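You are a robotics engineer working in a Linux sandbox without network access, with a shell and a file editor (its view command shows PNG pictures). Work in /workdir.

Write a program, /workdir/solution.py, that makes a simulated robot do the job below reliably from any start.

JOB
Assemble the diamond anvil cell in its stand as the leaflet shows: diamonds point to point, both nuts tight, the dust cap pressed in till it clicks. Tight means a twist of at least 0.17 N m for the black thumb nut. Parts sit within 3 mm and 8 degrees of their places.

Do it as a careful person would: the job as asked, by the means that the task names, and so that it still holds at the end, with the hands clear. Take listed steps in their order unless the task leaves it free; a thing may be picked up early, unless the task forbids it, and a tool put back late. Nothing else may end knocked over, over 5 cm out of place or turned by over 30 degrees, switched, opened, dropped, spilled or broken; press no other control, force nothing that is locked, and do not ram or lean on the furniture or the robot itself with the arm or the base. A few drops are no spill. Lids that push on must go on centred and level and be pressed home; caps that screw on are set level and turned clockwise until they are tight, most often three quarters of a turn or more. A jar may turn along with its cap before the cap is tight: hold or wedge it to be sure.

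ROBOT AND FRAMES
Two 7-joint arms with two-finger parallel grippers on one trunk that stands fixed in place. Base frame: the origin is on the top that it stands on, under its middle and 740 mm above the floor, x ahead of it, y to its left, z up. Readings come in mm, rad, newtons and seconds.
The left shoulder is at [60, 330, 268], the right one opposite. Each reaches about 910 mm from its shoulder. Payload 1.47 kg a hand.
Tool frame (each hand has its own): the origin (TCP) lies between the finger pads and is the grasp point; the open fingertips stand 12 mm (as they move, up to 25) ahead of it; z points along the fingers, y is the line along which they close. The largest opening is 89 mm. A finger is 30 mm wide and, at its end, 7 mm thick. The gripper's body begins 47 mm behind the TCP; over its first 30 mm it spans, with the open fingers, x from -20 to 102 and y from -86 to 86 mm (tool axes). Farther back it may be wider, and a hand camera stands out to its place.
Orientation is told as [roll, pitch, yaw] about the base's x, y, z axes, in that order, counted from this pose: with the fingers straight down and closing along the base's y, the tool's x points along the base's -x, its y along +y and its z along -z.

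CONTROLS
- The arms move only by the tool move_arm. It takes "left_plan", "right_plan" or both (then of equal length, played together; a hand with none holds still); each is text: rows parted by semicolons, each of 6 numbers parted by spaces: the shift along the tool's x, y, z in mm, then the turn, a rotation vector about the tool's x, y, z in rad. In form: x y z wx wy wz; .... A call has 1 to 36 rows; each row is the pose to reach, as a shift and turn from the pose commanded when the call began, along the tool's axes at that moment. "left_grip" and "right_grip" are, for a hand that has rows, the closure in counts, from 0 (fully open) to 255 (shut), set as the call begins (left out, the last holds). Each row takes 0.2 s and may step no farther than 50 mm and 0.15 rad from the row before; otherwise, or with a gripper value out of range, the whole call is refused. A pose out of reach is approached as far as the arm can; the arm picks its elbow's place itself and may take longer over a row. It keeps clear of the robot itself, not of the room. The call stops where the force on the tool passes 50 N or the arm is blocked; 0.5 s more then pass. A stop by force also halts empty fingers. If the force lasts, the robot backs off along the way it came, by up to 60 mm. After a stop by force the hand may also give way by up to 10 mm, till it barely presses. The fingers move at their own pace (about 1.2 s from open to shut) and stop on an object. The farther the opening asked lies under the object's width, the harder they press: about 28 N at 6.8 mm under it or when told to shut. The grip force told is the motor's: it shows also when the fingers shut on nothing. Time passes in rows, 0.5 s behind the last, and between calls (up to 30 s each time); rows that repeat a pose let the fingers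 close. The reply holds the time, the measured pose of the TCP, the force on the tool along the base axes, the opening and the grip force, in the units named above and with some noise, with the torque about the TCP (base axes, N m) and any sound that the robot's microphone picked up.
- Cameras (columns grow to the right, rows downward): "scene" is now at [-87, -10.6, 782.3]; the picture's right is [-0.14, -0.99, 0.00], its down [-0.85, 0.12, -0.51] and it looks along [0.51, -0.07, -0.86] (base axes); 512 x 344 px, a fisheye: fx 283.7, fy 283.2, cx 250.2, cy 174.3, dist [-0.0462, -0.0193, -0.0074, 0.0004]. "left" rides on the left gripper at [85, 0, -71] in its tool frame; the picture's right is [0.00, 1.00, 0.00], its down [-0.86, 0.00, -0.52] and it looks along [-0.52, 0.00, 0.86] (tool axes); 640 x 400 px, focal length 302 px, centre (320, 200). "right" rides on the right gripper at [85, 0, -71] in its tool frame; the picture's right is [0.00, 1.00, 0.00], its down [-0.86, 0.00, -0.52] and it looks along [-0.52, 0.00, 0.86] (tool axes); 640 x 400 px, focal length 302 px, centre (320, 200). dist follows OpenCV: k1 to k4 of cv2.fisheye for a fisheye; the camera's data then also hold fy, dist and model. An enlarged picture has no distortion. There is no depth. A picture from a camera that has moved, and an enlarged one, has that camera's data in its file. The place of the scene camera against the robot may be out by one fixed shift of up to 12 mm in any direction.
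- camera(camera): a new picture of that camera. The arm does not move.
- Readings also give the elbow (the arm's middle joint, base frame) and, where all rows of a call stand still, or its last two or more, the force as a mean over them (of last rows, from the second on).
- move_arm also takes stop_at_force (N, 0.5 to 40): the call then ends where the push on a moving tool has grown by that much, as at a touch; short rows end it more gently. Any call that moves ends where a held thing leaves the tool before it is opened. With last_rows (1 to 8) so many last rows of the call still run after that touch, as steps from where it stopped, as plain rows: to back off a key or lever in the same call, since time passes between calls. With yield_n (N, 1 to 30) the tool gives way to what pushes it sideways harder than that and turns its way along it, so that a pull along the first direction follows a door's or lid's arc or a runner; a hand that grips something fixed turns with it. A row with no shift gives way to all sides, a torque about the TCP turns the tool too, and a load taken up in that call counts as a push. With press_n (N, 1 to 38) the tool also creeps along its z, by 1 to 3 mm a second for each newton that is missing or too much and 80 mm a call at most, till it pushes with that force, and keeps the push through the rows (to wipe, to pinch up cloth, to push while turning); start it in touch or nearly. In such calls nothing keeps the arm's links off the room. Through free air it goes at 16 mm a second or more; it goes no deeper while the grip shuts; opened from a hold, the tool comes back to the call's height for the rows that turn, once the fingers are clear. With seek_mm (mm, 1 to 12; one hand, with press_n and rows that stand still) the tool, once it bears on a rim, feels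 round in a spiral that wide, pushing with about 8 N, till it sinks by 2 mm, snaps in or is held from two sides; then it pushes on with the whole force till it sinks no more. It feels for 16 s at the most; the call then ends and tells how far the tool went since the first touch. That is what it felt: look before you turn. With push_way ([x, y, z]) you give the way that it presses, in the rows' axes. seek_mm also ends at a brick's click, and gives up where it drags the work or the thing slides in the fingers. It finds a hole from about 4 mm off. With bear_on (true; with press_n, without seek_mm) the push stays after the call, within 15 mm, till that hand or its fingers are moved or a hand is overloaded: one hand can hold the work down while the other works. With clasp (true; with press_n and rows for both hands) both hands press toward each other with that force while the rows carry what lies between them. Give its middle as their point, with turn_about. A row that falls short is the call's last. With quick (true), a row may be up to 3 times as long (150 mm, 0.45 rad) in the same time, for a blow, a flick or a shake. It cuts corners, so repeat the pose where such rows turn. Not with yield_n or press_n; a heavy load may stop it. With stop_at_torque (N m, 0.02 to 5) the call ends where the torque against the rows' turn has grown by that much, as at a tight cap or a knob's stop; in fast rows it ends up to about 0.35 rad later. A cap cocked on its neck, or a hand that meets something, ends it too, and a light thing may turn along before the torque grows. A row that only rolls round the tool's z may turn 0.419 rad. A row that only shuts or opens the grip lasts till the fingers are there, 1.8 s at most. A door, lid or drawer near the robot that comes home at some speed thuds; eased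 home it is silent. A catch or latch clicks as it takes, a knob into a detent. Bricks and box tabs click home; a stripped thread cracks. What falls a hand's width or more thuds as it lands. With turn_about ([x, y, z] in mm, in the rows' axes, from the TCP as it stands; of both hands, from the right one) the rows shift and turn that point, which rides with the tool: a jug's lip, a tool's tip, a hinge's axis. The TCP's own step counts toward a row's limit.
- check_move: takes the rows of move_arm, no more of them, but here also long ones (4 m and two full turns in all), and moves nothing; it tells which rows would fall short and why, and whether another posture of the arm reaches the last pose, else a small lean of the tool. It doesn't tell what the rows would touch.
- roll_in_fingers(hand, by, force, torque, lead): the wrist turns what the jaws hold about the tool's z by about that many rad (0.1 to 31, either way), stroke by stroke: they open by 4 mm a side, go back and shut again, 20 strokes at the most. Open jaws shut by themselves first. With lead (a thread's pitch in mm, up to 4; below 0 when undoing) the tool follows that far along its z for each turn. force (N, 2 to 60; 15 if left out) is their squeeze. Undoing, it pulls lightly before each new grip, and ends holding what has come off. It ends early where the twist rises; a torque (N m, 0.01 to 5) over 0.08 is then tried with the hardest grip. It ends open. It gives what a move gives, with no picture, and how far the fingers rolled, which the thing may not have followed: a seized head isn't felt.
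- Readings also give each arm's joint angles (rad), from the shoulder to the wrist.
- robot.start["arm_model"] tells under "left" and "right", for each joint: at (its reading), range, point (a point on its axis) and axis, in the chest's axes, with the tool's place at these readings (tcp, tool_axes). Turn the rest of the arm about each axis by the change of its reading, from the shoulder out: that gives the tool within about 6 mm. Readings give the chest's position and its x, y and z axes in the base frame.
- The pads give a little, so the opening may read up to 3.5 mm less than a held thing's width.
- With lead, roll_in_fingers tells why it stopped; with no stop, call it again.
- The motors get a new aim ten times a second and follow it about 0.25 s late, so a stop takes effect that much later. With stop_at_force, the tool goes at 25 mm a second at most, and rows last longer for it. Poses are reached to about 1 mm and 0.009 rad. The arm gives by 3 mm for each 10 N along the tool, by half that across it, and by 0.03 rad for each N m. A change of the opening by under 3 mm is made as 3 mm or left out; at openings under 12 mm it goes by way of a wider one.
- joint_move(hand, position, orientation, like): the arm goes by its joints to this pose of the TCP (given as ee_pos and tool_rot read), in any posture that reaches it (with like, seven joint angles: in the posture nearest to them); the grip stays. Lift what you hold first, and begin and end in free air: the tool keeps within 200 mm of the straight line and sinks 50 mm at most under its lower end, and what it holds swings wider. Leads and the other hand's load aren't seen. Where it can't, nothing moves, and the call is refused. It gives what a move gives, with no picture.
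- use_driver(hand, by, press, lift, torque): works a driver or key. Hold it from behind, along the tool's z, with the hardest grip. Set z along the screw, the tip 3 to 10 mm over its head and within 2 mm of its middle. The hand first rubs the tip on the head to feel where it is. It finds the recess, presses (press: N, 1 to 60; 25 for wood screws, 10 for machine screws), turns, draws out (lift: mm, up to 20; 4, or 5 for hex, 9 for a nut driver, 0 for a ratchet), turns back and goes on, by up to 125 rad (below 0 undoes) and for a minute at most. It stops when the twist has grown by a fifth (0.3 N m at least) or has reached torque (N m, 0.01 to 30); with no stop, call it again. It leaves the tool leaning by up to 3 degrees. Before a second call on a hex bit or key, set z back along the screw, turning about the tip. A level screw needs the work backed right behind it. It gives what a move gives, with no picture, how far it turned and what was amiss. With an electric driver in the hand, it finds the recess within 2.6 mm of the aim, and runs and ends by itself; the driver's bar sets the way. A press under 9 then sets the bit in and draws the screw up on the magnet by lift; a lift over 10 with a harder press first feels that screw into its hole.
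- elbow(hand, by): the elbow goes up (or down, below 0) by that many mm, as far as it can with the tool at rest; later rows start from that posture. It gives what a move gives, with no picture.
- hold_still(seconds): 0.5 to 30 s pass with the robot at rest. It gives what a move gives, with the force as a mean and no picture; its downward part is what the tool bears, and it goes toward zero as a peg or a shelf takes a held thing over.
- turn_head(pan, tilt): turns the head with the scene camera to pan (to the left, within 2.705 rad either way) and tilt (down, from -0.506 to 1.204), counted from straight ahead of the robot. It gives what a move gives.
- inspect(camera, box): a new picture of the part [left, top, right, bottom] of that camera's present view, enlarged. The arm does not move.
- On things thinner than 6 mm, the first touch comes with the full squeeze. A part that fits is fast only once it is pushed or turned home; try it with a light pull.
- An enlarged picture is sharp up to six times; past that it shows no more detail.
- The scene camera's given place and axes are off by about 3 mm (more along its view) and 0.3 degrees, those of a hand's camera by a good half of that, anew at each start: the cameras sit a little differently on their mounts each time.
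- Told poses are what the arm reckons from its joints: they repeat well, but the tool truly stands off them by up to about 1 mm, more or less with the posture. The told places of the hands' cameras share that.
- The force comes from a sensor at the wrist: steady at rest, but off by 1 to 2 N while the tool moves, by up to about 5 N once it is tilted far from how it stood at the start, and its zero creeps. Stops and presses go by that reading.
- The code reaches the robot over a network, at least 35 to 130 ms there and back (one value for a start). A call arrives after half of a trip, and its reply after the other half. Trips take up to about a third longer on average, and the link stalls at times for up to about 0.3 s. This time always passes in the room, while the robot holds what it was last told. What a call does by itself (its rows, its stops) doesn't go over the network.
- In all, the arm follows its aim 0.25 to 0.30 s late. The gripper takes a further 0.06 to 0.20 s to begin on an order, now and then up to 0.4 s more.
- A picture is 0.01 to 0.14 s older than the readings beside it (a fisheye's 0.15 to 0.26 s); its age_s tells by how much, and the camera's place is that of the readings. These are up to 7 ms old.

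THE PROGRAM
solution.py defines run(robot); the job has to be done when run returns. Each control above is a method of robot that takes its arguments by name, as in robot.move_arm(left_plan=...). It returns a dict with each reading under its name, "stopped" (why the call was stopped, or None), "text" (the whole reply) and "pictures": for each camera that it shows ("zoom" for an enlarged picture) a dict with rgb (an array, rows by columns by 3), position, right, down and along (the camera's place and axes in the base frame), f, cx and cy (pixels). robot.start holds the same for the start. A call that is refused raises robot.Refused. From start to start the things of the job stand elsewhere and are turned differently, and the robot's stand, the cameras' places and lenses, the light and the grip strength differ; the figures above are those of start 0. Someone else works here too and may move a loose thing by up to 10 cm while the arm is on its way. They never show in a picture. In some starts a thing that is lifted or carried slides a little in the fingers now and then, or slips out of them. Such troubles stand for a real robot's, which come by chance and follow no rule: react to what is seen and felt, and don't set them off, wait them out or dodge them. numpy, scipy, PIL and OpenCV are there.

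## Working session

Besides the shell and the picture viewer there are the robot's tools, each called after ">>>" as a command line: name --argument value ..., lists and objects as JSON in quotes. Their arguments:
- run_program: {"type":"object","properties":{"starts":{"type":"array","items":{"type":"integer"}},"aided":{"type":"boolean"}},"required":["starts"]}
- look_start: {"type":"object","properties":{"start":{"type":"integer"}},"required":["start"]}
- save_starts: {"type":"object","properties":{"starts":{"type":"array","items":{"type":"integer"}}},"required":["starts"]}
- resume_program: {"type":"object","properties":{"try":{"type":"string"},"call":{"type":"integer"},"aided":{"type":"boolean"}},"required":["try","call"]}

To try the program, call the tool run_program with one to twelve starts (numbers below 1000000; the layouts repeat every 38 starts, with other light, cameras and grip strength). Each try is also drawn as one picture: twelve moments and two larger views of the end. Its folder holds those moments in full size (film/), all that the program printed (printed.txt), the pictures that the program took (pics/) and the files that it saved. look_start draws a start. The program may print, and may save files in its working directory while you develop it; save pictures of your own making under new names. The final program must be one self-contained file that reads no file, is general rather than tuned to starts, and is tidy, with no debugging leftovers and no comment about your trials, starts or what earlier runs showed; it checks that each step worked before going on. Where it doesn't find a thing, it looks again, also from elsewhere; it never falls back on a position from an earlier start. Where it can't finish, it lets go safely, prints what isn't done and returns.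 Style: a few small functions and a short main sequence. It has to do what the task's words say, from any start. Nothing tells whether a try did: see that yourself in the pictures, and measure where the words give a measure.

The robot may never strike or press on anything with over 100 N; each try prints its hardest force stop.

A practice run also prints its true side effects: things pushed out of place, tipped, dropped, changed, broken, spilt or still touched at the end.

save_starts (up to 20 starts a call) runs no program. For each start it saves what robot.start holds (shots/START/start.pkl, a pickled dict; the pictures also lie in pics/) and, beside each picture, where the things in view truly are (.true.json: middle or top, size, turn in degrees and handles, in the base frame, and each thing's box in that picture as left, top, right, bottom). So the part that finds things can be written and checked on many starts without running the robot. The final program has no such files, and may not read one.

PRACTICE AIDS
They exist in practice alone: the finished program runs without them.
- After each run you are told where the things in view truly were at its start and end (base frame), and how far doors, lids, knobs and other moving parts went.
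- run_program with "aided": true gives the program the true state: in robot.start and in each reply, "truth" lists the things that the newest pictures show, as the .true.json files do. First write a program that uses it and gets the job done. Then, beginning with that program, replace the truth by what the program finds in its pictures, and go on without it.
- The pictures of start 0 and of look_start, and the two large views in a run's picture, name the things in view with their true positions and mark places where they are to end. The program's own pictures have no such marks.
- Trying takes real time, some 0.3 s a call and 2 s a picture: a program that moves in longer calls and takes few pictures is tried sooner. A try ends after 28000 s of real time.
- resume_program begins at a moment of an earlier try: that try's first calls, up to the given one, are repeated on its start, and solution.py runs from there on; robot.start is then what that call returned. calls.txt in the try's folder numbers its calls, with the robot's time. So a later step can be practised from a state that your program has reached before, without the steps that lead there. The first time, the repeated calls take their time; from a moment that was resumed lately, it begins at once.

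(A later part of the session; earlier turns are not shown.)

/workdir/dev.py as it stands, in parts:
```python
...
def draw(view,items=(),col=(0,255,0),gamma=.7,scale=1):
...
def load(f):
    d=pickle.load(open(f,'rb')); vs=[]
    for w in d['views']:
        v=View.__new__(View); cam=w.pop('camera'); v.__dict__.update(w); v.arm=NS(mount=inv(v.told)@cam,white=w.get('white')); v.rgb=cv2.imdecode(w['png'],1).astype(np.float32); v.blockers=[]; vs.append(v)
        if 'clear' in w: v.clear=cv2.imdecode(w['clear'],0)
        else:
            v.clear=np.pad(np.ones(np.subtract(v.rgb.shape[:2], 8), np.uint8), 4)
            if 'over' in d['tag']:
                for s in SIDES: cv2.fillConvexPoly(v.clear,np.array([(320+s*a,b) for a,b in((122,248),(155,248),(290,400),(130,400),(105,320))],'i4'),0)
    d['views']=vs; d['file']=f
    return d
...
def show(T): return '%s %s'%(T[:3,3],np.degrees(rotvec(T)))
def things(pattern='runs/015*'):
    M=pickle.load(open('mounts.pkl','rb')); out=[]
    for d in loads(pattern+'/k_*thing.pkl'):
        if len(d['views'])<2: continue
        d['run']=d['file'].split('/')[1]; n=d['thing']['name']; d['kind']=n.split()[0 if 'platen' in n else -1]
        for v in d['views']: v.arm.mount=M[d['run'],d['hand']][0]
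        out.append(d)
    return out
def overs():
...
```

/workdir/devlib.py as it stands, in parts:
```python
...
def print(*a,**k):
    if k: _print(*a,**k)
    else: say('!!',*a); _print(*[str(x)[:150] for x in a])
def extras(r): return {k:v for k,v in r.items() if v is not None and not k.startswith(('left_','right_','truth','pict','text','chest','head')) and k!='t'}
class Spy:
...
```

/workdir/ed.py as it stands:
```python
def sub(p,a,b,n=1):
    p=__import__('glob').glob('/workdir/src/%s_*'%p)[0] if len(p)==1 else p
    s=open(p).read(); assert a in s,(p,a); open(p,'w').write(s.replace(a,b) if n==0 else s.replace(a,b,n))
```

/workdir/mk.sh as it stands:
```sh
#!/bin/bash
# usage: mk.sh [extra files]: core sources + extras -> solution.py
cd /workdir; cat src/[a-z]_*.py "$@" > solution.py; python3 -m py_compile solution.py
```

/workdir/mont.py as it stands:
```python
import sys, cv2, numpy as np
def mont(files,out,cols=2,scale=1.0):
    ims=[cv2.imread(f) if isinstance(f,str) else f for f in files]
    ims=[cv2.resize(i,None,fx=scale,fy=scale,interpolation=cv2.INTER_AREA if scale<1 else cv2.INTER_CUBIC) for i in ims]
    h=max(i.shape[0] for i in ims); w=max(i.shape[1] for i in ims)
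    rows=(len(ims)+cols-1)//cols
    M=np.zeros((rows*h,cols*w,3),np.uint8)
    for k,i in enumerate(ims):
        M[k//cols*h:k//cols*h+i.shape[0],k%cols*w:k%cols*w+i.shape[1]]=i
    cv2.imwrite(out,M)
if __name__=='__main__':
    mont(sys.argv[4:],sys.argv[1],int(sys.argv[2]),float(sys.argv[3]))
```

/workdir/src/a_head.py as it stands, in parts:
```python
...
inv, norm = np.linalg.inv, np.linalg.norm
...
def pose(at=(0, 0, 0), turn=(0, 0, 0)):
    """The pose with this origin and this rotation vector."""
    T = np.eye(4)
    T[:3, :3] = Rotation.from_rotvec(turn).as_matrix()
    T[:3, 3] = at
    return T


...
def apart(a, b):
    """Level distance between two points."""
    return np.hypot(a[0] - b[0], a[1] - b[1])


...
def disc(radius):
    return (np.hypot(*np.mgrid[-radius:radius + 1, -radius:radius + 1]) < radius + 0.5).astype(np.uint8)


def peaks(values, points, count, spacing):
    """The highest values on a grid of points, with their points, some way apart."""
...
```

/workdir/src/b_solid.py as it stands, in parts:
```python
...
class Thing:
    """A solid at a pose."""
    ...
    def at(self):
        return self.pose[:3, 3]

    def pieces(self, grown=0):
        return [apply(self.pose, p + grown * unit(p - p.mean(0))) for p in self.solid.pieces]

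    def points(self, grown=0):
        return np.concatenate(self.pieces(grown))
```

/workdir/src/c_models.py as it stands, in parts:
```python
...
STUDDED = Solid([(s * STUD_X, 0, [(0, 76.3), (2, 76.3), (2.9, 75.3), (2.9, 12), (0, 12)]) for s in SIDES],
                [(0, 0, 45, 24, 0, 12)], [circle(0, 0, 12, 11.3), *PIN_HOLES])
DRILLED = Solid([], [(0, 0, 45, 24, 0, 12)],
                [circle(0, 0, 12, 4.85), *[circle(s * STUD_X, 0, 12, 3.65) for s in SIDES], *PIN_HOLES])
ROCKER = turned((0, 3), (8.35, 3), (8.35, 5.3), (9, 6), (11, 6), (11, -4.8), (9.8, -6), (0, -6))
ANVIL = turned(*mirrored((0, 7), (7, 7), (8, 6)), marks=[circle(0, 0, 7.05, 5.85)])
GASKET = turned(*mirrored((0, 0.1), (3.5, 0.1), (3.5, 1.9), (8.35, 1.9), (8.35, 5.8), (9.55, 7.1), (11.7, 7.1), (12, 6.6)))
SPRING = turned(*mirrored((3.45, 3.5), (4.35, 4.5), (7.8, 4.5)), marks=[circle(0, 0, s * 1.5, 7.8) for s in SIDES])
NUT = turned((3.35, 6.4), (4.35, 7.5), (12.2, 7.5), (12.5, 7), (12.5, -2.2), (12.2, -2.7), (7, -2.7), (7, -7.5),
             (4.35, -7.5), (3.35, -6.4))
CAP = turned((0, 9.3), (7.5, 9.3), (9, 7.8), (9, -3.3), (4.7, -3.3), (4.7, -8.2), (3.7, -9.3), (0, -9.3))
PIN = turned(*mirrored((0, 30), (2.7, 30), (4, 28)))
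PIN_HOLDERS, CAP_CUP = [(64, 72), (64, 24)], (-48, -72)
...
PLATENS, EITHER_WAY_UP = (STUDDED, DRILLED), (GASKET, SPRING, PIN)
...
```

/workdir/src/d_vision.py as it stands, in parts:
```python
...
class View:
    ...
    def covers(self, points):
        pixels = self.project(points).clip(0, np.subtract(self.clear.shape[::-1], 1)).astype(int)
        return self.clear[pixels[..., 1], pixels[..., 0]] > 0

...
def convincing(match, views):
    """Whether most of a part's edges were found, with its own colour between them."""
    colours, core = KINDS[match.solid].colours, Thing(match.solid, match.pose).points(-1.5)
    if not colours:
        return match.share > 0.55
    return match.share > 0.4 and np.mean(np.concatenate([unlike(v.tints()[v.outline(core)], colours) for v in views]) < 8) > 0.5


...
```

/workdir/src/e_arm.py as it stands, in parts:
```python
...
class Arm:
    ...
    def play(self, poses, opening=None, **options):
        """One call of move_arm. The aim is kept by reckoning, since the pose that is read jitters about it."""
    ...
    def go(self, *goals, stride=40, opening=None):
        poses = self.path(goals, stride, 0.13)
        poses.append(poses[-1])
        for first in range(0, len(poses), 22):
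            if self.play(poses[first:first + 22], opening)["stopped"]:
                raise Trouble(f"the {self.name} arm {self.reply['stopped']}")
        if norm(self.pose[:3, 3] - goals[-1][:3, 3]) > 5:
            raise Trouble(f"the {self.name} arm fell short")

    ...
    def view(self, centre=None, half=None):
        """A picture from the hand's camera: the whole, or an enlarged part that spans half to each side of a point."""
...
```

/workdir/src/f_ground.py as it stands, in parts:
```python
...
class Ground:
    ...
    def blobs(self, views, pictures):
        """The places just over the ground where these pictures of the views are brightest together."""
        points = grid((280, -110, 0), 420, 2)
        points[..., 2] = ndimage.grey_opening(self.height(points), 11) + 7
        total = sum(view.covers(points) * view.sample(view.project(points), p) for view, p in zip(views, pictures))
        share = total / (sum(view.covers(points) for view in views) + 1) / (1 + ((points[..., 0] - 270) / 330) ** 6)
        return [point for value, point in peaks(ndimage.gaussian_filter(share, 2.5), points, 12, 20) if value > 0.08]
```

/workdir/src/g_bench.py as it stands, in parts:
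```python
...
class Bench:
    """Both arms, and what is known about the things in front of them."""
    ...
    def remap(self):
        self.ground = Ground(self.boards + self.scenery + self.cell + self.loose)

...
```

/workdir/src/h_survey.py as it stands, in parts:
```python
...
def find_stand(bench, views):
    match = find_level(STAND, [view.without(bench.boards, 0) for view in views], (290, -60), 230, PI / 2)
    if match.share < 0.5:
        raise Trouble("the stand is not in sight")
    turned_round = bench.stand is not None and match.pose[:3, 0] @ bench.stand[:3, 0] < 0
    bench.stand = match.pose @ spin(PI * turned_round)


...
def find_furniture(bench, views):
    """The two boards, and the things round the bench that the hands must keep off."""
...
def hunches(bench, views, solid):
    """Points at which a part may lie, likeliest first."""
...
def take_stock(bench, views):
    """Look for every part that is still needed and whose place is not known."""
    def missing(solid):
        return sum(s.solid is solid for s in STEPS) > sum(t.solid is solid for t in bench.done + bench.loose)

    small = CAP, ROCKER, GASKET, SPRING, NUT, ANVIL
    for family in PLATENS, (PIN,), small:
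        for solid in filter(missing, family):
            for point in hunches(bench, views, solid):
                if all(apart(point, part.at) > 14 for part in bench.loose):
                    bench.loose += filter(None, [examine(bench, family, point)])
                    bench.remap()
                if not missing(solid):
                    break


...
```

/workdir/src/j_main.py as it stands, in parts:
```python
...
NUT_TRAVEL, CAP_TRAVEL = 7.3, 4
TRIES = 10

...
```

```bash
cd /workdir && head -75 runs/016_start15/log.txt | cut -c1-230; tail -1 runs/016_start15/log.txt
```

```text
      #1 move_arm {} [346.9, -496.8, 323.0] F [0.3, 0.2, -0.2] w 88.8 {"right joints allow a turn about the tool's z of": [4.538, -4.363]}
      #2 move_arm {} [329.9, -499.5, 320.0] F [-0.1, 0.1, 0.0] w 88.8 {"right joints allow a turn about the tool's z of": [5.061, -3.84]}
      #3 move_arm {} [407.3, 94.0, 303.2] F [-0.5, 0.6, 0.2] w 88.8 {"left joints allow a turn about the tool's z of": [3.491, -3.491]}
      #4 move_arm {} [399.5, 109.4, 300.2] F [-0.4, 0.5, 0.5] w 88.8 {"left joints allow a turn about the tool's z of": [3.84, -3.142]}
      #6 move_arm {} [289.4, 59.6, 300.4] F [-0.1, -0.1, 0.1] w 88.8 {"left joints allow a turn about the tool's z of": [4.014, -2.967]}
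      #8 move_arm {} [260.6, 9.8, 299.6] F [-0.2, 0.1, -0.1] w 88.8 {"left joints allow a turn about the tool's z of": [2.618, -4.363]}
      #10 move_arm {} [329.5, 331.2, 279.0] F [-0.4, 0.0, -0.1] w 88.8 {"left joints allow a turn about the tool's z of": [4.712, -4.538]}
      #11 move_arm {} [420.7, -259.2, 299.9] F [-0.4, -0.2, 0.1] w 88.8 {"right joints allow a turn about the tool's z of": [3.84, -4.189]}
      #13 move_arm {} [290.1, -240.2, 300.1] F [-0.2, 0.0, 0.0] w 88.8 {"right joints allow a turn about the tool's z of": [1.92, -5.236]}
      #15 move_arm {} [260.0, -170.2, 299.8] F [-0.2, 0.2, -0.6] w 88.8 {"right joints allow a turn about the tool's z of": [3.665, -3.84]}
look round k1
      #17 move_arm {} [304.0, -51.0, 177.1] F [-0.1, 0.1, 0.1] w 88.8 {"right joints allow a turn about the tool's z of": [1.047, -5.061]}
      #18 move_arm {} [311.2, -28.6, 154.6] F [-0.1, 0.1, 0.1] w 88.8 {"right joints allow a turn about the tool's z of": [0.524, -5.585]}
      #20 move_arm {} [357.6, -116.9, 226.8] F [-0.1, 0.0, 0.0] w 88.8 {"right joints allow a turn about the tool's z of": [1.745, -4.538]}
      #22 move_arm {} [322.3, -52.1, 138.3] F [-0.2, 0.2, 0.1] w 88.8 {"right joints allow a turn about the tool's z of": [2.967, -3.84]}
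      #24 move_arm {} [302.9, -56.5, 263.7] F [-0.1, 0.2, 0.0] w 88.8 {"right joints allow a turn about the tool's z of": [3.316, -2.967]}
      #26 move_arm {} [311.0, -74.0, 154.8] F [-0.1, -0.2, 0.2] w 88.8 {"right joints allow a turn about the tool's z of": [4.712, -1.92]}
      #28 move_arm {} [236.5, -9.4, 226.6] F [-0.1, -0.1, -0.2] w 88.8 {"right joints allow a turn about the tool's z of": [4.363, -1.396]}
      #30 move_arm {} [292.5, -56.3, 137.7] F [0.1, 0.1, 0.4] w 88.8 {"right joints allow a turn about the tool's z of": [6.283, -0.349]}
mount right [ 2.1 -0.1 -5. ] [-0.2 -0.5  1.7] [309.7 -51.2  -0. ] t0 h-6
      #32 move_arm {} [322.7, -417.7, 286.3] F [0.2, 0.5, 0.1] w 88.8 {"right joints allow a turn about the tool's z of": [5.585, -3.665]}
      #33 move_arm {} [329.7, -500.4, 319.4] F [0.0, 0.1, 0.3] w 88.8 {"right joints allow a turn about the tool's z of": [5.061, -3.84]}
      #34 move_arm {} [330.6, 21.5, 181.7] F [-0.6, 0.2, 0.0] w 88.8 {"left joints allow a turn about the tool's z of": [1.047, -5.061]}
      #35 move_arm {} [330.4, -60.5, 154.7] F [-0.1, 0.3, -0.4] w 88.8 {"left joints allow a turn about the tool's z of": [0.349, -5.76]}
      #37 move_arm {} [234.1, -82.7, 226.8] F [0.1, 0.1, -0.4] w 88.8 {"left joints allow a turn about the tool's z of": [1.396, -4.538]}
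      #39 move_arm {} [304.6, -66.0, 138.2] F [-0.2, 0.0, -0.4] w 88.8 {"left joints allow a turn about the tool's z of": [2.094, -3.84]}
      #41 move_arm {} [306.1, -47.0, 264.2] F [-0.4, -0.1, -0.5] w 88.8 {"left joints allow a turn about the tool's z of": [2.967, -2.967]}
      #43 move_arm {} [287.1, -48.5, 154.7] F [-0.4, 0.4, -0.4] w 88.8 {"left joints allow a turn about the tool's z of": [3.84, -2.094]}
      #45 move_arm {} [369.4, 5.0, 226.9] F [-0.5, 0.2, -0.5] w 88.8 {"left joints allow a turn about the tool's z of": [4.538, -1.396]}
      #47 move_arm {} [308.9, -35.6, 138.2] F [-0.1, 0.3, -0.1] w 88.8 {"left joints allow a turn about the tool's z of": [5.585, -0.349]}
mount left [-3.2 -1.   0.1] [ 3.1  4.2 -3.3] [309.1 -51.7  -0. ] t0 h-6
      #50 move_arm {} [389.7, 86.4, 146.7] F [-0.3, 0.1, -0.4] w 88.8 {"left joints allow a turn about the tool's z of": [2.618, -3.491]}
      #51 move_arm {} [392.6, 92.7, 148.0] F [-0.1, 0.1, -0.2] w 88.8 {"left joints allow a turn about the tool's z of": [2.443, -3.665]}
      #54 move_arm {} [410.0, 131.0, 147.4] F [-0.2, -0.3, -0.4] w 88.8 {"left joints allow a turn about the tool's z of": [4.014, -2.094]}
  examine k2 [382.5 120.    8. ] -> STUDDED [382.  119.2   8.5] t0 h92 err [0.1 0.2 0.5] true t0 | STUDDED:436/0.83 DRILLED:272/0.76
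      #57 move_arm {} [277.7, 163.7, 148.1] F [-0.2, 0.4, 0.0] w 88.8 {"left joints allow a turn about the tool's z of": [3.491, -4.538]}
      #60 move_arm {} [295.5, 203.9, 147.7] F [0.2, 0.3, -0.4] w 88.8 {"left joints allow a turn about the tool's z of": [4.887, -3.142]}
  examine k3 [267.5 192.5   8. ] -> DRILLED [267.6 190.7   7.4] t7 h89 err [-0.3  0.4  0.4] true t8 | STUDDED:42/0.40x DRILLED:380/0.93
      #62 move_arm {} [330.2, 330.1, 280.0] F [-0.3, 0.1, 0.0] w 88.8 {"left joints allow a turn about the tool's z of": [4.712, -4.538]}
      #64 move_arm {} [399.7, -188.3, 177.0] F [0.2, 0.0, 0.3] w 88.8 {"right joints allow a turn about the tool's z of": [3.316, -3.491]}
      #67 move_arm {} [375.2, -154.0, 177.4] F [-0.1, -0.1, 0.2] w 88.8 {"right joints allow a turn about the tool's z of": [3.84, -2.094]}
  examine k4 [ 370.5 -183.3   38. ] -> PIN [ 370.9 -183.4   38.8] t0 h-0 err [-0.1  0.6  0.8] true t0 | PIN:68/0.83
      #70 move_arm {} [398.4, -241.2, 177.9] F [0.1, 0.3, 0.3] w 88.8 {"right joints allow a turn about the tool's z of": [3.491, -3.491]}
      #73 move_arm {} [379.1, -202.7, 177.7] F [0.5, 0.0, 0.3] w 88.8 {"right joints allow a turn about the tool's z of": [3.84, -2.094]}
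  examine k5 [ 370.1 -231.3   38. ] -> PIN [ 370.6 -231.5   38.3] t0 h-0 err [0.6 0.5 0.3] true t0 | PIN:74/0.87
      #76 move_arm {} [228.0, -371.3, 154.6] F [0.2, 0.2, 0.2] w 88.8 {"right joints allow a turn about the tool's z of": [0.349, -3.491]}
      #79 move_arm {} [226.3, -327.8, 154.7] F [0.3, 0.0, 0.0] w 88.8 {"right joints allow a turn about the tool's z of": [2.443, -1.92]}
  examine k6 [ 206 -350   15] -> CAP [ 209.4 -346.8   17.2] t0 h-1 err [0.4 0.2 0.2] true t0 | CAP:122/0.87 ROCKER:-26/0.25x GASKET:-109/0.17x SPRING:-21/0.28x NUT:-44/0.24x ANVIL:-7/0.32x
      #82 move_arm {} [217.5, -144.6, 146.7] F [0.2, -0.1, 0.5] w 88.8 {"right joints allow a turn about the tool's z of": [3.491, -4.712]}
      #85 move_arm {} [178.1, -125.6, 147.2] F [0.3, 0.0, 0.2] w 88.8 {"right joints allow a turn about the tool's z of": [5.061, -3.316]}
  examine k7 [ 188 -154    7] -> ROCKER [ 188.1 -154.3    6.3] t0 h0 err [0.1 0.7 0.3] true t0 | CAP:4/0.37x ROCKER:180/0.79 GASKET:-70/0.25x SPRING:-15/0.30x NUT:-29/0.28x ANVIL:-8/0.31x
      #88 move_arm {} [262.8, -249.7, 155.0] F [0.0, 0.4, 0.0] w 88.8 {"right joints allow a turn about the tool's z of": [2.269, -4.712]}
      #91 move_arm {} [238.5, -214.2, 154.7] F [-0.1, 0.1, 0.2] w 88.8 {"right joints allow a turn about the tool's z of": [3.665, -3.316]}
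  examine k8 [ 234 -244   15] -> GASKET [ 232.1 -247.9   15. ] t0 h1 err [0.1 0.1 0. ] true t0 | CAP:3/0.37x ROCKER:-2/0.35x GASKET:229/0.69 SPRING:2/0.36x NUT:-35/0.27x ANVIL:-1/0.35x
      #94 move_arm {} [364.7, -352.1, 154.7] F [0.2, 0.2, 0.3] w 88.8 {"right joints allow a turn about the tool's z of": [3.491, -4.538]}
      #97 move_arm {} [357.3, -309.5, 155.1] F [0.2, 0.1, 0.4] w 88.8 {"right joints allow a turn about the tool's z of": [4.887, -3.142]}
  examine k9 [ 340 -334   15] -> SPRING [ 339.9 -335.    13.2] t1 h-0 err [-0.1 -0.   0.2] true t0 | CAP:2/0.36x ROCKER:-26/0.21x GASKET:-59/0.25x SPRING:110/0.71 NUT:-61/0.12x ANVIL:3/0.37x
      #100 move_arm {} [426.7, -291.8, 154.8] F [-0.1, -0.1, 0.4] w 88.8 {"right joints allow a turn about the tool's z of": [3.316, -3.491]}
      #103 move_arm {} [413.2, -250.6, 154.1] F [0.1, 0.0, 0.3] w 88.8 {"right joints allow a turn about the tool's z of": [4.887, -2.094]}
  examine k10 [ 400 -278   15] -> SPRING [ 401.2 -278.7   12.9] t0 h-0 err [ 0.2  0.3 -0.1] true t0 | CAP:3/0.36x ROCKER:-31/0.22x GASKET:-9/0.32x SPRING:84/0.62 NUT:-53/0.19x ANVIL:-5/0.32x
      #106 move_arm {} [376.1, -308.4, 154.5] F [0.2, -0.1, 0.1] w 88.8 {"right joints allow a turn about the tool's z of": [3.491, -4.538]}
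      #109 move_arm {} [363.1, -267.4, 154.7] F [0.2, -0.4, 0.2] w 88.8 {"right joints allow a turn about the tool's z of": [4.887, -2.967]}
  examine k11 [ 350 -294   15] -> NUT [ 352.1 -293.2   15.8] t1 h-2 err [ 0.1 -0.2 -0.2] true t0 | CAP:-17/0.26x ROCKER:1/0.35x GASKET:-58/0.26x SPRING:-14/0.25x NUT:169/0.72 ANVIL:-17/0.27x
      #112 move_arm {} [401.1, -371.8, 154.1] F [-0.2, -0.3, 0.2] w 88.8 {"right joints allow a turn about the tool's z of": [3.316, -3.491]}
      #115 move_arm {} [396.9, -327.9, 154.7] F [0.3, -0.4, 0.2] w 88.8 {"right joints allow a turn about the tool's z of": [4.887, -2.094]}
  examine k12 [ 378 -352   15] -> NUT [ 378.6 -352.8   15.5] t0 h-1 err [ 0.6  0.2 -0.5] true t0 | CAP:-18/0.27x ROCKER:-3/0.34x GASKET:-77/0.24x SPRING:-18/0.27x NUT:148/0.68 ANVIL:-9/0.29x
      #118 move_arm {} [307.5, -222.5, 154.7] F [-0.1, -0.5, 0.4] w 88.8 {"right joints allow a turn about the tool's z of": [2.269, -4.538]}
      #121 move_arm {} [282.0, -188.3, 154.1] F [0.0, -0.4, 0.3] w 88.8 {"right joints allow a turn about the tool's z of": [3.84, -3.142]}
  examine k13 [ 278 -218   15] -> ANVIL [ 279.6 -217.3   14.9] t1 h0 err [-0.3  0.7 -0.1] true t0 | CAP:-11/0.30x ROCKER:-9/0.30x GASKET:-58/0.22x SPRING:-18/0.29x NUT:-48/0.21x ANVIL:44/0.51
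      #124 move_arm {} [224.1, -409.4, 148.0] F [0.0, 0.1, 0.4] w 88.8 {"right joints allow a turn about the tool's z of": [1.047, -3.316]}
      #127 move_arm {} [183.9, -391.6, 147.6] F [-0.2, -0.1, 0.3] w 88.8 {"right joints allow a turn about the tool's z of": [0.349, 0.0]}
  examine k14 [ 196 -420    8] -> None | CAP:1/0.36x ROCKER:36/0.50x GASKET:14/0.38x SPRING:10/0.39x NUT:-5/0.34x ANVIL:11/0.40x
      #129 move_arm {} [330.1, -499.1, 319.9] F [0.1, 0.0, -0.1] w 88.8 {"right joints allow a turn about the tool's z of": [5.061, -3.84]}
      #131 move_arm {} [536.2, 178.2, 162.2] F [0.0, 1.0, 0.2] w 88.8 {"left joints allow a turn about the tool's z of": [1.222, -5.76]}
      #132 move_arm {} [535.3, 178.3, 163.1] F [0.0, 1.1, 0.3] w 88.8 {"left joints allow a turn about the tool's z of": [1.222, -5.76]}
end t 939.5 real 1076 cpu 113
```

```bash
cd /workdir && sed -i "s/('left_','right_','truth'/('left','right','truth'/" devlib.py && sed -E 's/,? ?"(left|right) joints allow[^]]*\]//' runs/016_start15/log.txt | grep -v 'move_arm {} .*{}$' | sed -n 17,75p | cut -c1-230
```

```text
    look left cost 8.6 [532.9 146.9 199.3] lean [0. 0.] yaw 60  0s
  examine k15 [562 198   7] -> ANVIL [575.9 200.7   4.1] t62 h85 err [262.  432.6 -13.4] true t180 | CAP:-10/0.30x ROCKER:44/0.53x GASKET:26/0.42x SPRING:13/0.41x NUT:-12/0.31x ANVIL:13/0.41
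== step 0 STUDDED call 136 t 257.6 real 307 cpu 67
  examine k16 [382.  119.2   8.5] -> STUDDED [381.9 119.1   8.5] t0 h92 err [-0.1  0.1  0.5] true t0 | STUDDED:478/0.87 STUDDED:478/0.87
    pick_up left cost 0.2 [381.9 119.1  36.8] lean [0.  0.1] yaw 92  hold phi 0 at [ 0.   0.  28.3] w48 direct True 0s
      #146 move_arm {'stop_at_force': 5} [381.7, 118.2, 36.9] F [-0.1, 0.0, -0.8] w 54.0 {}
    insert left cost 0.1 [310.  -51.8  47.7] lean [ 0.2 -0. ] yaw 174  0s
  in hand k17 [-0.  -0.2 -0.3] [ 0.2 -0.1 -0. ] err [-0.3  0.4  0.6] true t0 STUDDED:119/0.67
  stand k18 [0.2 0.  0. ] -0.00
    insert left cost 0.1 [310.2 -51.9  47.4] lean [ 0.  -0.1] yaw 174  0s
      #155 move_arm {'stop_at_force': 4} [309.8, -51.8, 48.4] F [-0.3, 0.2, -3.5] w 48.0 {'stopped': 'touch', 'stopped in row 11 (left hand)': "the force on the tool changed by as much as was asked; the commanded pose now lies on 
== step 0 STUDDED call 157 t 292.2 real 359 cpu 68
  examine k19 [308.9 -51.7  20. ] -> STUDDED [309.6 -51.2  19.2] t0 h174 err [-0.4  0.8  0.2] true t0 | STUDDED:317/0.69 STUDDED:317/0.69
== step 1 ROCKER call 164 t 303.9 real 370 cpu 69
  examine k20 [ 188.1 -154.3    6.3] -> ROCKER [ 188.  -154.3    5.9] t0 h0 err [ 0.   0.7 -0.1] true t0 | ROCKER:178/0.79 ROCKER:178/0.79
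    pick_up right cost 0.9 [ 188.  -154.3   31.4] lean [0. 0.] yaw 175  hold phi 0 at [ 0.   0.  25.5] w22 direct True 1s
      #174 move_arm {'stop_at_force': 5} [187.9, -154.2, 31.0] F [0.0, -0.4, 0.3] w 27.2 {}
    insert right cost 1.1 [309.  -51.6  58.1] lean [ 0.2 -0. ] yaw 174  0s
  in hand k21 [ 0.1  0.2 -0.5] [-0.  -0.1  0. ] err [0.6 0.4 0.4] true t0 ROCKER:80/0.83
  stand k22 [0.3 0.2 0. ] -0.14
    insert right cost 1.5 [309.1 -51.2  57.7] lean [ 0.2 -0.2] yaw 174  0s
      #183 move_arm {'stop_at_force': 4} [309.1, -50.8, 57.9] F [-0.3, -0.1, 0.2] w 21.6 {'stopped': 'touch', 'stopped in row 9 (right hand)': "the force on the tool changed by as much as was asked; the commanded pose now lies on 
== step 1 ROCKER call 185 t 336.9 real 409 cpu 71
  examine k23 [309.6 -51.   33.2] -> ROCKER [309.3 -50.8  33. ] t0 h2 err [0.3 0.2 0. ] true t0 | ROCKER:143/0.77 ROCKER:134/0.74
== step 2 ANVIL call 191 t 343.0 real 416 cpu 72
  examine k24 [ 279.6 -217.3   14.9] -> ANVIL [ 279.4 -217.4   14.7] t0 h0 err [-0.6  0.6 -0.3] true t0 | ANVIL:114/0.77 ANVIL:114/0.77
    pick_up right cost 0.1 [ 279.4 -217.4   40.2] lean [0. 0.] yaw -154  hold phi 0 at [ 0.   0.  25.5] w16 direct True 1s
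      #201 move_arm {'stop_at_force': 5} [279.8, -216.9, 40.6] F [0.3, 0.1, 0.2] w 22.0 {}
    insert right cost 0.1 [310.1 -51.5  68.8] lean [-0.  0.] yaw 174  0s
  in hand k25 [0. 0. 0.] [0. 0. 0.] err [-0.5  0.1 -0.1] true t0 ANVIL:59/0.85x
!! diamond anvil: it has moved in the fingers
    set_down right cost 0.7 [196.2 -37.6  32.7] lean [-0.  0.] yaw -120  0s
      #210 move_arm {'stop_at_force': 4} [196.2, -37.7, 37.3] F [0.2, -0.1, 0.1] w 16.0 {}
      #211 move_arm {'stop_at_force': 3} [196.4, -37.1, 32.1] F [0.3, -0.1, 0.3] w 16.0 {'stopped': 'touch', 'stopped in row 7 (right hand)': "the force on the tool changed by as much as was asked; the commanded pose now lies on t
look round k26
== step 2 ANVIL call 227 t 403.9 real 481 cpu 76
  examine k27 [196.  -38.1   6.4] -> ANVIL [195.9 -36.9   6.8] t0 h0 err [-0.1  0.1 -0.2] true t0 | ANVIL:141/0.86 ANVIL:17/0.41
    pick_up right cost 0.1 [195.9 -36.9  32.3] lean [0. 0.] yaw -112  hold phi 0 at [ 0.   0.  25.5] w16 direct True 1s
      #237 move_arm {'stop_at_force': 5} [195.9, -36.8, 32.6] F [0.3, 0.3, 0.4] w 21.6 {}
    insert right cost 0.1 [309.6 -51.8  68.8] lean [-0.  -0.2] yaw 174  0s
  in hand k28 [0. 0. 0.] [0. 0. 0.] err [ 0.1  0.5 -0.3] true t0 ANVIL:60/0.89x
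!! diamond anvil: it has moved in the fingers
    set_down right cost 0.7 [196.1 -39.8  32.8] lean [-0.  0.] yaw -120  0s
      #246 move_arm {'stop_at_force': 4} [196.4, -40.3, 38.2] F [0.6, 0.2, -0.2] w 15.6 {}
      #247 move_arm {'stop_at_force': 3} [196.3, -40.0, 32.7] F [0.4, 0.8, 0.2] w 15.6 {'stopped': 'touch', 'stopped in row 7 (right hand)': "the force on the tool changed by as much as was asked; the commanded pose now lies on th
look round k29
== step 2 ANVIL call 263 t 466.1 real 548 cpu 80
  examine k30 [196.1 -40.3   6.8] -> ANVIL [195.8 -39.9   6.8] t0 h-120 err [-0.2  1.1 -0.2] true t0 | ANVIL:129/0.82 ANVIL:131/0.83
    pick_up right cost 0.1 [195.8 -39.9  32.3] lean [0. 0.] yaw -113  hold phi 0 at [ 0.   0.  25.5] w16 direct True 1s
      #273 move_arm {'stop_at_force': 5} [195.8, -40.0, 32.4] F [0.3, 0.0, -0.2] w 21.6 {}
    insert right cost 0.1 [309.1 -51.9  68.6] lean [ 0.1 -0.3] yaw 174  0s
  in hand k31 [0. 0. 0.] [ 0.  0. -0.] err [0.  0.4 0.1] true t0 ANVIL:57/0.85x
!! diamond anvil: it has moved in the fingers
    set_down right cost 0.7 [196.  -35.9  32.6] lean [-0.  0.] yaw -120  0s
      #282 move_arm {'stop_at_force': 4} [196.7, -35.1, 37.9] F [0.9, -0.1, 0.0] w 15.6 {}
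      #283 move_arm {'stop_at_force': 3} [196.5, -35.5, 32.2] F [0.6, 0.5, -0.3] w 15.6 {'stopped': 'touch', 'stopped in row 6 (right hand)': "the force on the tool changed by as much as was asked; the commanded pose now lies on t
look round k32
== step 2 ANVIL call 299 t 528.3 real 618 cpu 84
  examine k33 [196.6 -35.7   6.5] -> ANVIL [196.  -35.6   6.9] t0 h-120 err [-0.   0.4 -0.1] true t0 | ANVIL:130/0.82 ANVIL:132/0.83
```

```bash
cd /workdir && python3 - <<'E'
from ed import sub
sub('dev.py',"v.blockers=[]; vs.append(v)","v.blockers=unpk(w.get('blk',[])); vs.append(v)")
open('dev.py','a').write('''
def unpk(l): return [Thing(globals()[n],T) for n,T in l]
def K(run,n): return load(glob.glob('/workdir/runs/%s/k_%03d_*'%(run,n))[0])
def nm(s): return [k for k,v in globals().items() if v is s and k.isupper() and len(k)>2][0]
''')
sub('devlib.py',"'chest','head')) and k!='t'}","'chest','head','stopped in')) and k!='t'}")
E
cat > kv.py <<'E'
# usage: kv.py run n1 n2 ... : draws kept views with what was found
from dev import *
ims=[]
for n in sys.argv[2:]:
    d=K(sys.argv[1],int(n)); it=[]
    if d['tag']=='ex': it=[(t.solid,t.pose) for t in unpk([d['found']] if d['found'] else d['matches'][:1] if len(d['matches'])<3 else [])]
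    if d['tag']=='held': it=[(globals()[d['solid']],d['hand']@d['after'])]
    for v in d['views']:
        im=draw(v,it,gamma=.6); ims.append(im if d['tag']=='over' else im[:,110:530])
mont(ims,'v/a.png',3 if d['tag']=='over' else 4,.85)
E
export OMP_NUM_THREADS=1 OPENBLAS_NUM_THREADS=1; python3 kv.py 016_start15 13 24 14 15
```

```text
(no output)
```

View /workdir/v/a.png

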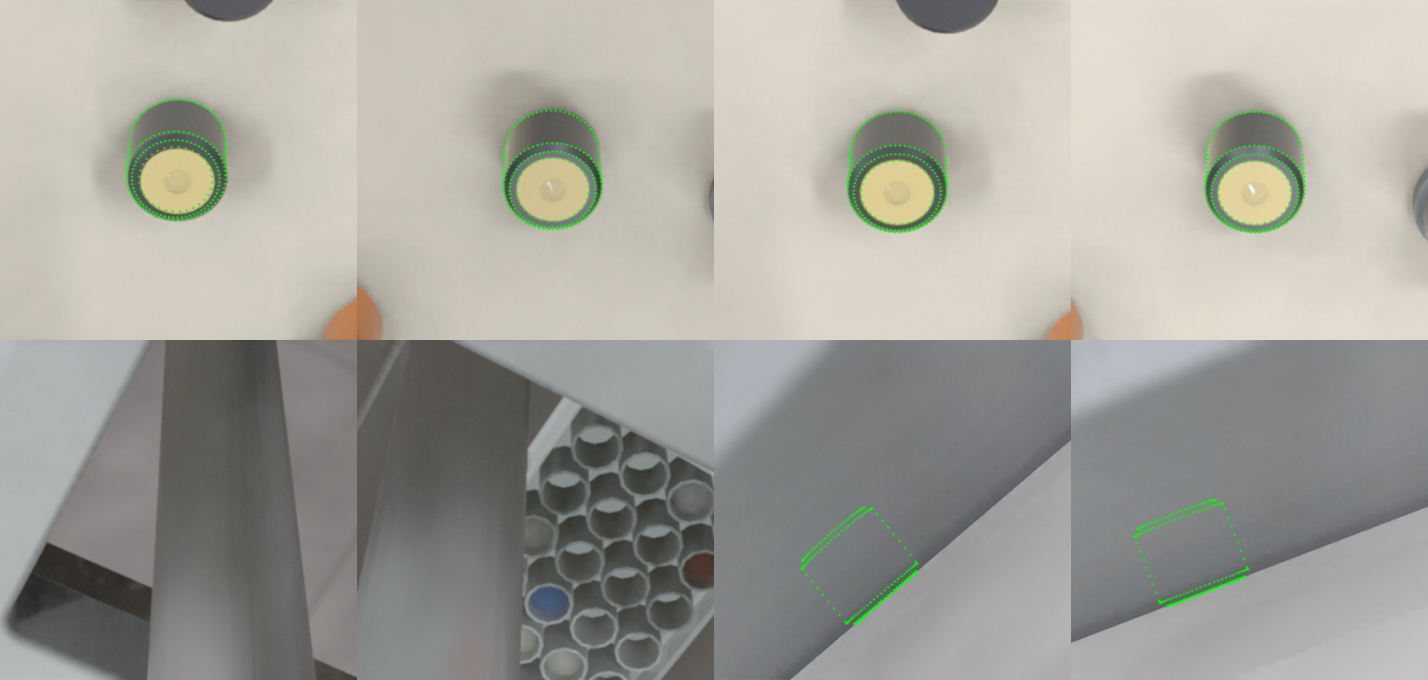

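```bash
cd /workdir && python3 - <<'E'
from ed import sub
sub('f','''        share = total / (sum(view.covers(points) for view in views) + 1) / (1 + ((points[..., 0] - 270) / 330) ** 6)
        return [point for value, point in peaks(ndimage.gaussian_filter(share, 2.5), points, 12, 20) if value > 0.08]''','''        share = ndimage.gaussian_filter(total / (sum(view.covers(points) for view in views) + 1), 2)
        ring = ndimage.percentile_filter(share, 80, footprint=disc(11) - np.pad(disc(10), 1))
        compact = (share - 0.9 * ring) / (1 + ((points[..., 0] - 270) / 330) ** 6)
        return peaks(compact, points, 12, 20)''')
sub('h',"yield from bench.ground.blobs(views, pictures)[:6]","yield from [point for value, point in bench.ground.blobs(views, pictures) if value > 0.08][:6]")
E
cat > t16.py <<'E'
from dev import *
O,W=overs(); FX={**pickle.load(open('fix0.pkl','rb')),**pickle.load(open('fix1.pkl','rb'))}; P=pickle.load(open('poses.pkl','rb'))
S={'rocker':ROCKER,'anvil':ANVIL,'ring':GASKET,'stack':SPRING,'nut':NUT,'cap':CAP,'studded':STUDDED,'drilled':DRILLED}
TH=things()
for run in list(O)[int(sys.argv[1])::2]:
    V,truth=O[run]; t0=time.time(); b,pb,st,bk,lf=FX[run]
    B=Bench.__new__(Bench); B.boards,B.scenery,B.loose,B.done,B.stand=[],[],[],[],None
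    find_stand(B,V); assert norm(B.stand-st)<3 or print(run,show(B.stand),show(st)) or 1
    find_furniture(B,V); print(run,len(B.scenery))
    parts=[Thing(S[d['kind']],P[d['file']]) for d in TH if d['run']==run and d['kind'] in S]
    parts+=[Thing(S[t['name'].split()[-1]],pose(t['centre'])) for t in truth if t['name'].split()[-1] in S and all(apart(t['centre'],p.at)>6 for p in parts)]
    B.loose=[p for p in parts if p.solid in PLATENS]+[Thing(PIN,b@pose((*h,38))) for h in PIN_HOLDERS]
    t1=time.time()
    for s in (CAP,ROCKER,GASKET,SPRING,NUT,ANVIL):
        B.remap(); old=B.ground.blobs; R=[]; B.ground.blobs=lambda *a:R.append(old(*a)) or R[-1]; next(hunches(B,V,s)); o=''
        for val,p in R[0][:4]:
            q=min(parts,key=lambda q:apart(q.at,p)); d=apart(q.at,p)
            o+=' %.2f %s'%(val,('%s %.0f/%.0f'%('OK' if q.solid is s else nm(q.solid),d,p[2]-q.at[2])) if d<15 else p.astype(int))
        if s not in (CAP,ROCKER): print('  ',nm(s),o)
        B.loose+=[p for p in parts if p.solid is s]
    print('  t',t1-t0,time.time()-t1)
E
export OMP_NUM_THREADS=1 OPENBLAS_NUM_THREADS=1; python3 t16.py 0 > v/o0 2>&1 & python3 t16.py 1 > v/o1 2>&1; wait; cat v/o0 v/o1
```

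```text
015_start1 4
   GASKET  0.56 OK 6/-0 0.11 [502 156  64] 0.07 [ 530 -400    7] 0.07 [516 128  96]
   SPRING  0.59 OK 1/2 0.45 OK 0/-0 0.32 NUT 6/-2 0.23 NUT 1/-1
   NUT  0.73 OK 1/-1 0.58 OK 6/-2 0.22 ANVIL 12/-5 0.20 ANVIL 4/-1
   ANVIL  0.54 OK 0/-1 0.23 OK 12/-5 0.17 [370 244   7] 0.16 [514 244   7]
  t 5.368761777877808 2.744140863418579
015_start14 4
   GASKET  0.68 OK 1/-5 0.08 [510 -12  63] 0.05 [ 536 -390  191] 0.04 [518 -44  95]
   SPRING  0.60 OK 1/-2 0.58 OK 1/2 0.34 NUT 6/-1 0.14 [ 482 -248   63]
   NUT  0.57 OK 7/-1 0.50 OK 4/-1 0.29 ANVIL 6/-2 0.15 [ 150 -500    7]
   ANVIL  0.51 OK 1/-2 0.15 [ 150 -500    7] 0.15 [ 216 -416   14] 0.13 [ 536 -284  159]
  t 5.450189590454102 2.676959991455078
015_start2 4
   GASKET  0.52 OK 7/-8 0.10 [446  76  63] 0.09 [ 586 -466    8] 0.07 [ 570 -452    8]
   SPRING  0.51 OK 1/2 0.48 OK 2/3 0.38 NUT 5/-1 0.16 [520 132 191]
   NUT  0.73 OK 2/-1 0.39 OK 3/-1 0.24 ANVIL 4/-1 0.23 ANVIL 11/-4
   ANVIL  0.62 OK 3/-1 0.25 OK 11/-4 0.12 [ 190 -328   15] 0.12 [ 130 -412    8]
  t 5.289996862411499 2.8384017944335938
015_start8 4
   GASKET  0.60 OK 7/-1 0.08 [456  38  63] 0.06 [ 592 -472    7] 0.06 [ 610 -482    7]
   SPRING  0.70 OK 1/3 0.50 NUT 2/-2 0.50 OK 2/-0 0.37 NUT 5/-2
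   NUT  0.76 OK 2/-2 0.60 OK 7/-2 0.45 ANVIL 5/-1 0.29 [366 184   7]
   ANVIL  0.63 OK 3/-1 0.31 [202  88   7] 0.29 [366 190   7] 0.28 OK 11/-5
  t 5.245345592498779 2.703190803527832
015_start11 4
   GASKET  0.56 OK 6/-1 0.14 OK 14/-1 0.09 [ 508 -190  224] 0.08 [452 140  64]
   SPRING  0.60 OK 2/3 0.60 OK 1/1 0.26 NUT 2/-4 0.21 NUT 2/-5
   NUT  0.77 OK 3/-4 0.71 OK 3/-5 0.31 ANVIL 8/-0 0.23 ANVIL 11/-5
   ANVIL  0.55 OK 1/-0 0.28 OK 9/-5 0.22 [536 196 192] 0.19 [ 210 -336   14]
  t 5.520799398422241 2.6592214107513428
015_start17 4
   GASKET  0.57 OK 5/-1 0.12 [ 260 -264   14] 0.10 [508 116  63] 0.07 [ 582 -464    7]
   SPRING  0.59 OK 0/2 0.45 OK 1/-0 0.36 NUT 5/-2 0.17 [490 -24  31]
   NUT  0.66 OK 3/-4 0.62 ANVIL 2/-2 0.57 OK 7/-2 0.23 ANVIL 12/-4
   ANVIL  0.62 OK 2/-2 0.31 [236 122   7] 0.25 OK 12/-4 0.15 [498 190   7]
  t 5.646096229553223 2.7708094120025635
015_start5 4
   GASKET  0.46 OK 6/-0 0.08 [472  26  63] 0.08 OK 14/-0 0.04 [ 626 -508    8]
   SPRING  0.60 OK 2/2 0.53 OK 1/-2 0.14 [ 468 -292   63] 0.14 [ 472 -214   63]
   NUT  0.62 OK 2/-2 0.60 OK 1/-5 0.29 ANVIL 5/-0 0.19 [ 164 -486    8]
   ANVIL  0.53 OK 1/-0 0.20 OK 11/-4 0.20 [198  14   7] 0.16 [ 526 -244  159]
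  t 5.625685691833496 2.7351737022399902
015_start9 4
   GASKET  0.56 OK 5/-1 0.08 [482  56  63] 0.07 [ 268 -256   14] 0.05 [496  30  95]
   SPRING  0.62 OK 1/2 0.61 OK 0/1 0.45 NUT 3/-2 0.39 NUT 4/-2
   NUT  0.76 OK 3/-2 0.73 OK 3/-2 0.25 ANVIL 5/0 0.24 ANVIL 13/-5
   ANVIL  0.56 OK 1/0 0.32 [190 118   7] 0.29 OK 11/-5 0.21 [248  16   7]
  t 5.220382928848267 2.6898515224456787
```

```bash
cd /workdir && python3 - <<'E'
from ed import sub
sub('d',"for piece in sorted([p for thing in things for p in thing.pieces()], key=lambda p: p[:, 2].max()):\n        inside","slabs = [p for thing in things for p in thing.pieces() if np.ptp(p[:, 0]) > 40]\n    for piece in sorted(slabs, key=lambda p: p[:, 2].max()):\n        inside")
sub('f',"compact = (share - 0.9 * ring) /","compact = ndimage.gaussian_filter(share - 0.9 * ring, 2) /")
E
export OMP_NUM_THREADS=1 OPENBLAS_NUM_THREADS=1; python3 t16.py 0 > v/o0 2>&1 & python3 t16.py 1 > v/o1 2>&1; wait; cat v/o0 v/o1 | grep -v "^  t"
```

```text
015_start1 4
   GASKET  0.50 OK 1/-0 0.07 [500 156  64] 0.05 [ 530 -402    7] 0.05 [ 588 -406    7]
   SPRING  0.41 OK 1/2 0.33 NUT 2/-2 0.29 OK 0/-0 0.18 NUT 1/-1
   NUT  0.63 OK 2/-2 0.63 OK 1/-1 0.47 ANVIL 0/-5 0.13 ANVIL 4/-1
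   ANVIL  0.55 OK 0/-5 0.39 OK 0/-1 0.23 [ 270 -310   14] 0.14 [296   8  25]
015_start14 4
   GASKET  0.60 OK 2/-5 0.06 [510 -12  63] 0.04 [ 536 -390  191] 0.03 [520 -46  95]
   SPRING  0.43 OK 1/-2 0.41 OK 1/2 0.34 NUT 2/-1 0.09 [ 482 -248   63]
   NUT  0.62 OK 1/-1 0.43 OK 2/-1 0.27 ANVIL 4/-5 0.19 ANVIL 6/-2
   ANVIL  0.44 OK 3/-5 0.40 OK 1/-2 0.29 [ 240 -154   24] 0.21 [ 216 -414   14]
015_start2 4
   GASKET  0.44 OK 4/-0 0.07 [ 584 -462    8] 0.07 [446  76  63] 0.05 [ 670 -490  122]
   SPRING  0.37 OK 1/2 0.36 OK 0/3 0.27 NUT 5/-1 0.11 [520 132 191]
   NUT  0.62 OK 2/-1 0.43 ANVIL 1/-4 0.32 OK 3/-1 0.16 ANVIL 4/-1
   ANVIL  0.53 OK 1/-4 0.48 OK 3/-1 0.17 [ 192 -326   15] 0.14 [158 -70  25]
015_start8 4
   GASKET  0.53 OK 2/-1 0.05 [456  40  63] 0.05 [ 596 -474    7] 0.04 [ 614 -484    7]
   SPRING  0.51 OK 1/3 0.39 NUT 2/-2 0.35 NUT 3/-2 0.33 OK 2/-0
   NUT  0.64 OK 2/-2 0.63 OK 1/-2 0.48 ANVIL 1/-5 0.35 ANVIL 3/-1
   ANVIL  0.56 OK 1/-5 0.50 OK 3/-1 0.25 [ 214 -344   14] 0.24 [368 190   7]
015_start11 4
   GASKET  0.50 OK 1/-1 0.05 [ 508 -190  224] 0.05 [452 140  64] 0.05 [ 520 -214  224]
   SPRING  0.43 OK 2/3 0.43 OK 1/1 0.21 NUT 2/-4 0.17 NUT 1/-5
   NUT  0.65 OK 2/-4 0.59 OK 1/-5 0.48 ANVIL 1/-5 0.21 ANVIL 8/-0
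   ANVIL  0.59 OK 1/-5 0.42 OK 2/-0 0.27 [ 212 -334   14] 0.22 [310  -4  24]
015_start17 4
   GASKET  0.51 OK 2/-1 0.07 [508 114  63] 0.05 [ 584 -464    7] 0.04 [524  88  95]
   SPRING  0.44 OK 0/2 0.36 NUT 3/-2 0.30 OK 1/-0 0.12 [490 -26  31]
   NUT  0.62 OK 1/-2 0.54 OK 3/-4 0.49 ANVIL 0/-2 0.48 ANVIL 1/-4
   ANVIL  0.54 OK 2/-4 0.49 OK 0/-2 0.22 [236 120   7] 0.21 [ 260 -350   14]
015_start5 4
   GASKET  0.39 OK 0/-0 0.06 [472  26  63] 0.03 [ 626 -508    8] 0.03 [ 534 -356  191]
   SPRING  0.43 OK 2/2 0.36 OK 1/-2 0.10 [ 468 -292   63] 0.09 [ 454 -112   31]
   NUT  0.52 OK 2/-2 0.48 OK 1/-5 0.41 ANVIL 2/-4 0.19 ANVIL 5/-0
   ANVIL  0.54 OK 2/-4 0.39 OK 1/-0 0.26 [ 294 -164   25] 0.23 [ 282 -134   25]
015_start9 4
   GASKET  0.50 OK 1/-1 0.06 [480  56  63] 0.03 [494  26  95] 0.02 [466 -62  63]
   SPRING  0.45 OK 1/2 0.44 OK 0/1 0.35 NUT 3/-2 0.29 NUT 3/-2
   NUT  0.63 OK 1/-2 0.62 OK 2/-2 0.44 ANVIL 1/-5 0.18 [186 118   7]
   ANVIL  0.56 OK 1/-5 0.43 OK 1/0 0.24 [190 116   7] 0.24 [ 310 -134   24]
```

```bash
cd /workdir && python3 - <<'E'
from ed import sub
sub('d','''    if not colours:
        return match.share > 0.55
    return match.share > 0.4 and np.mean(''','''    if not colours or match.share > 0.66:
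        return match.share > 0.52
    return match.share > 0.45 and np.mean(''')
sub('e',"        poses.append(poses[-1])\n        for first in range(0, len(poses), 22):\n            if self.play(poses[first:first + 22]","        poses += poses[-1:] * 2\n        for first in range(0, len(poses), 36):\n            if self.play(poses[first:first + 36]")
sub('h','''            for point in hunches(bench, views, solid):
                if all(apart(point, part.at) > 14 for part in bench.loose):
''','''            for point in hunches(bench, views, solid):
                if all(apart(point, part.at) > 14 for part in bench.loose):
''')
sub('j',"TRIES = 10","TRIES = 7")
E
./mk.sh devlib.py
```

```text
(no output)
```

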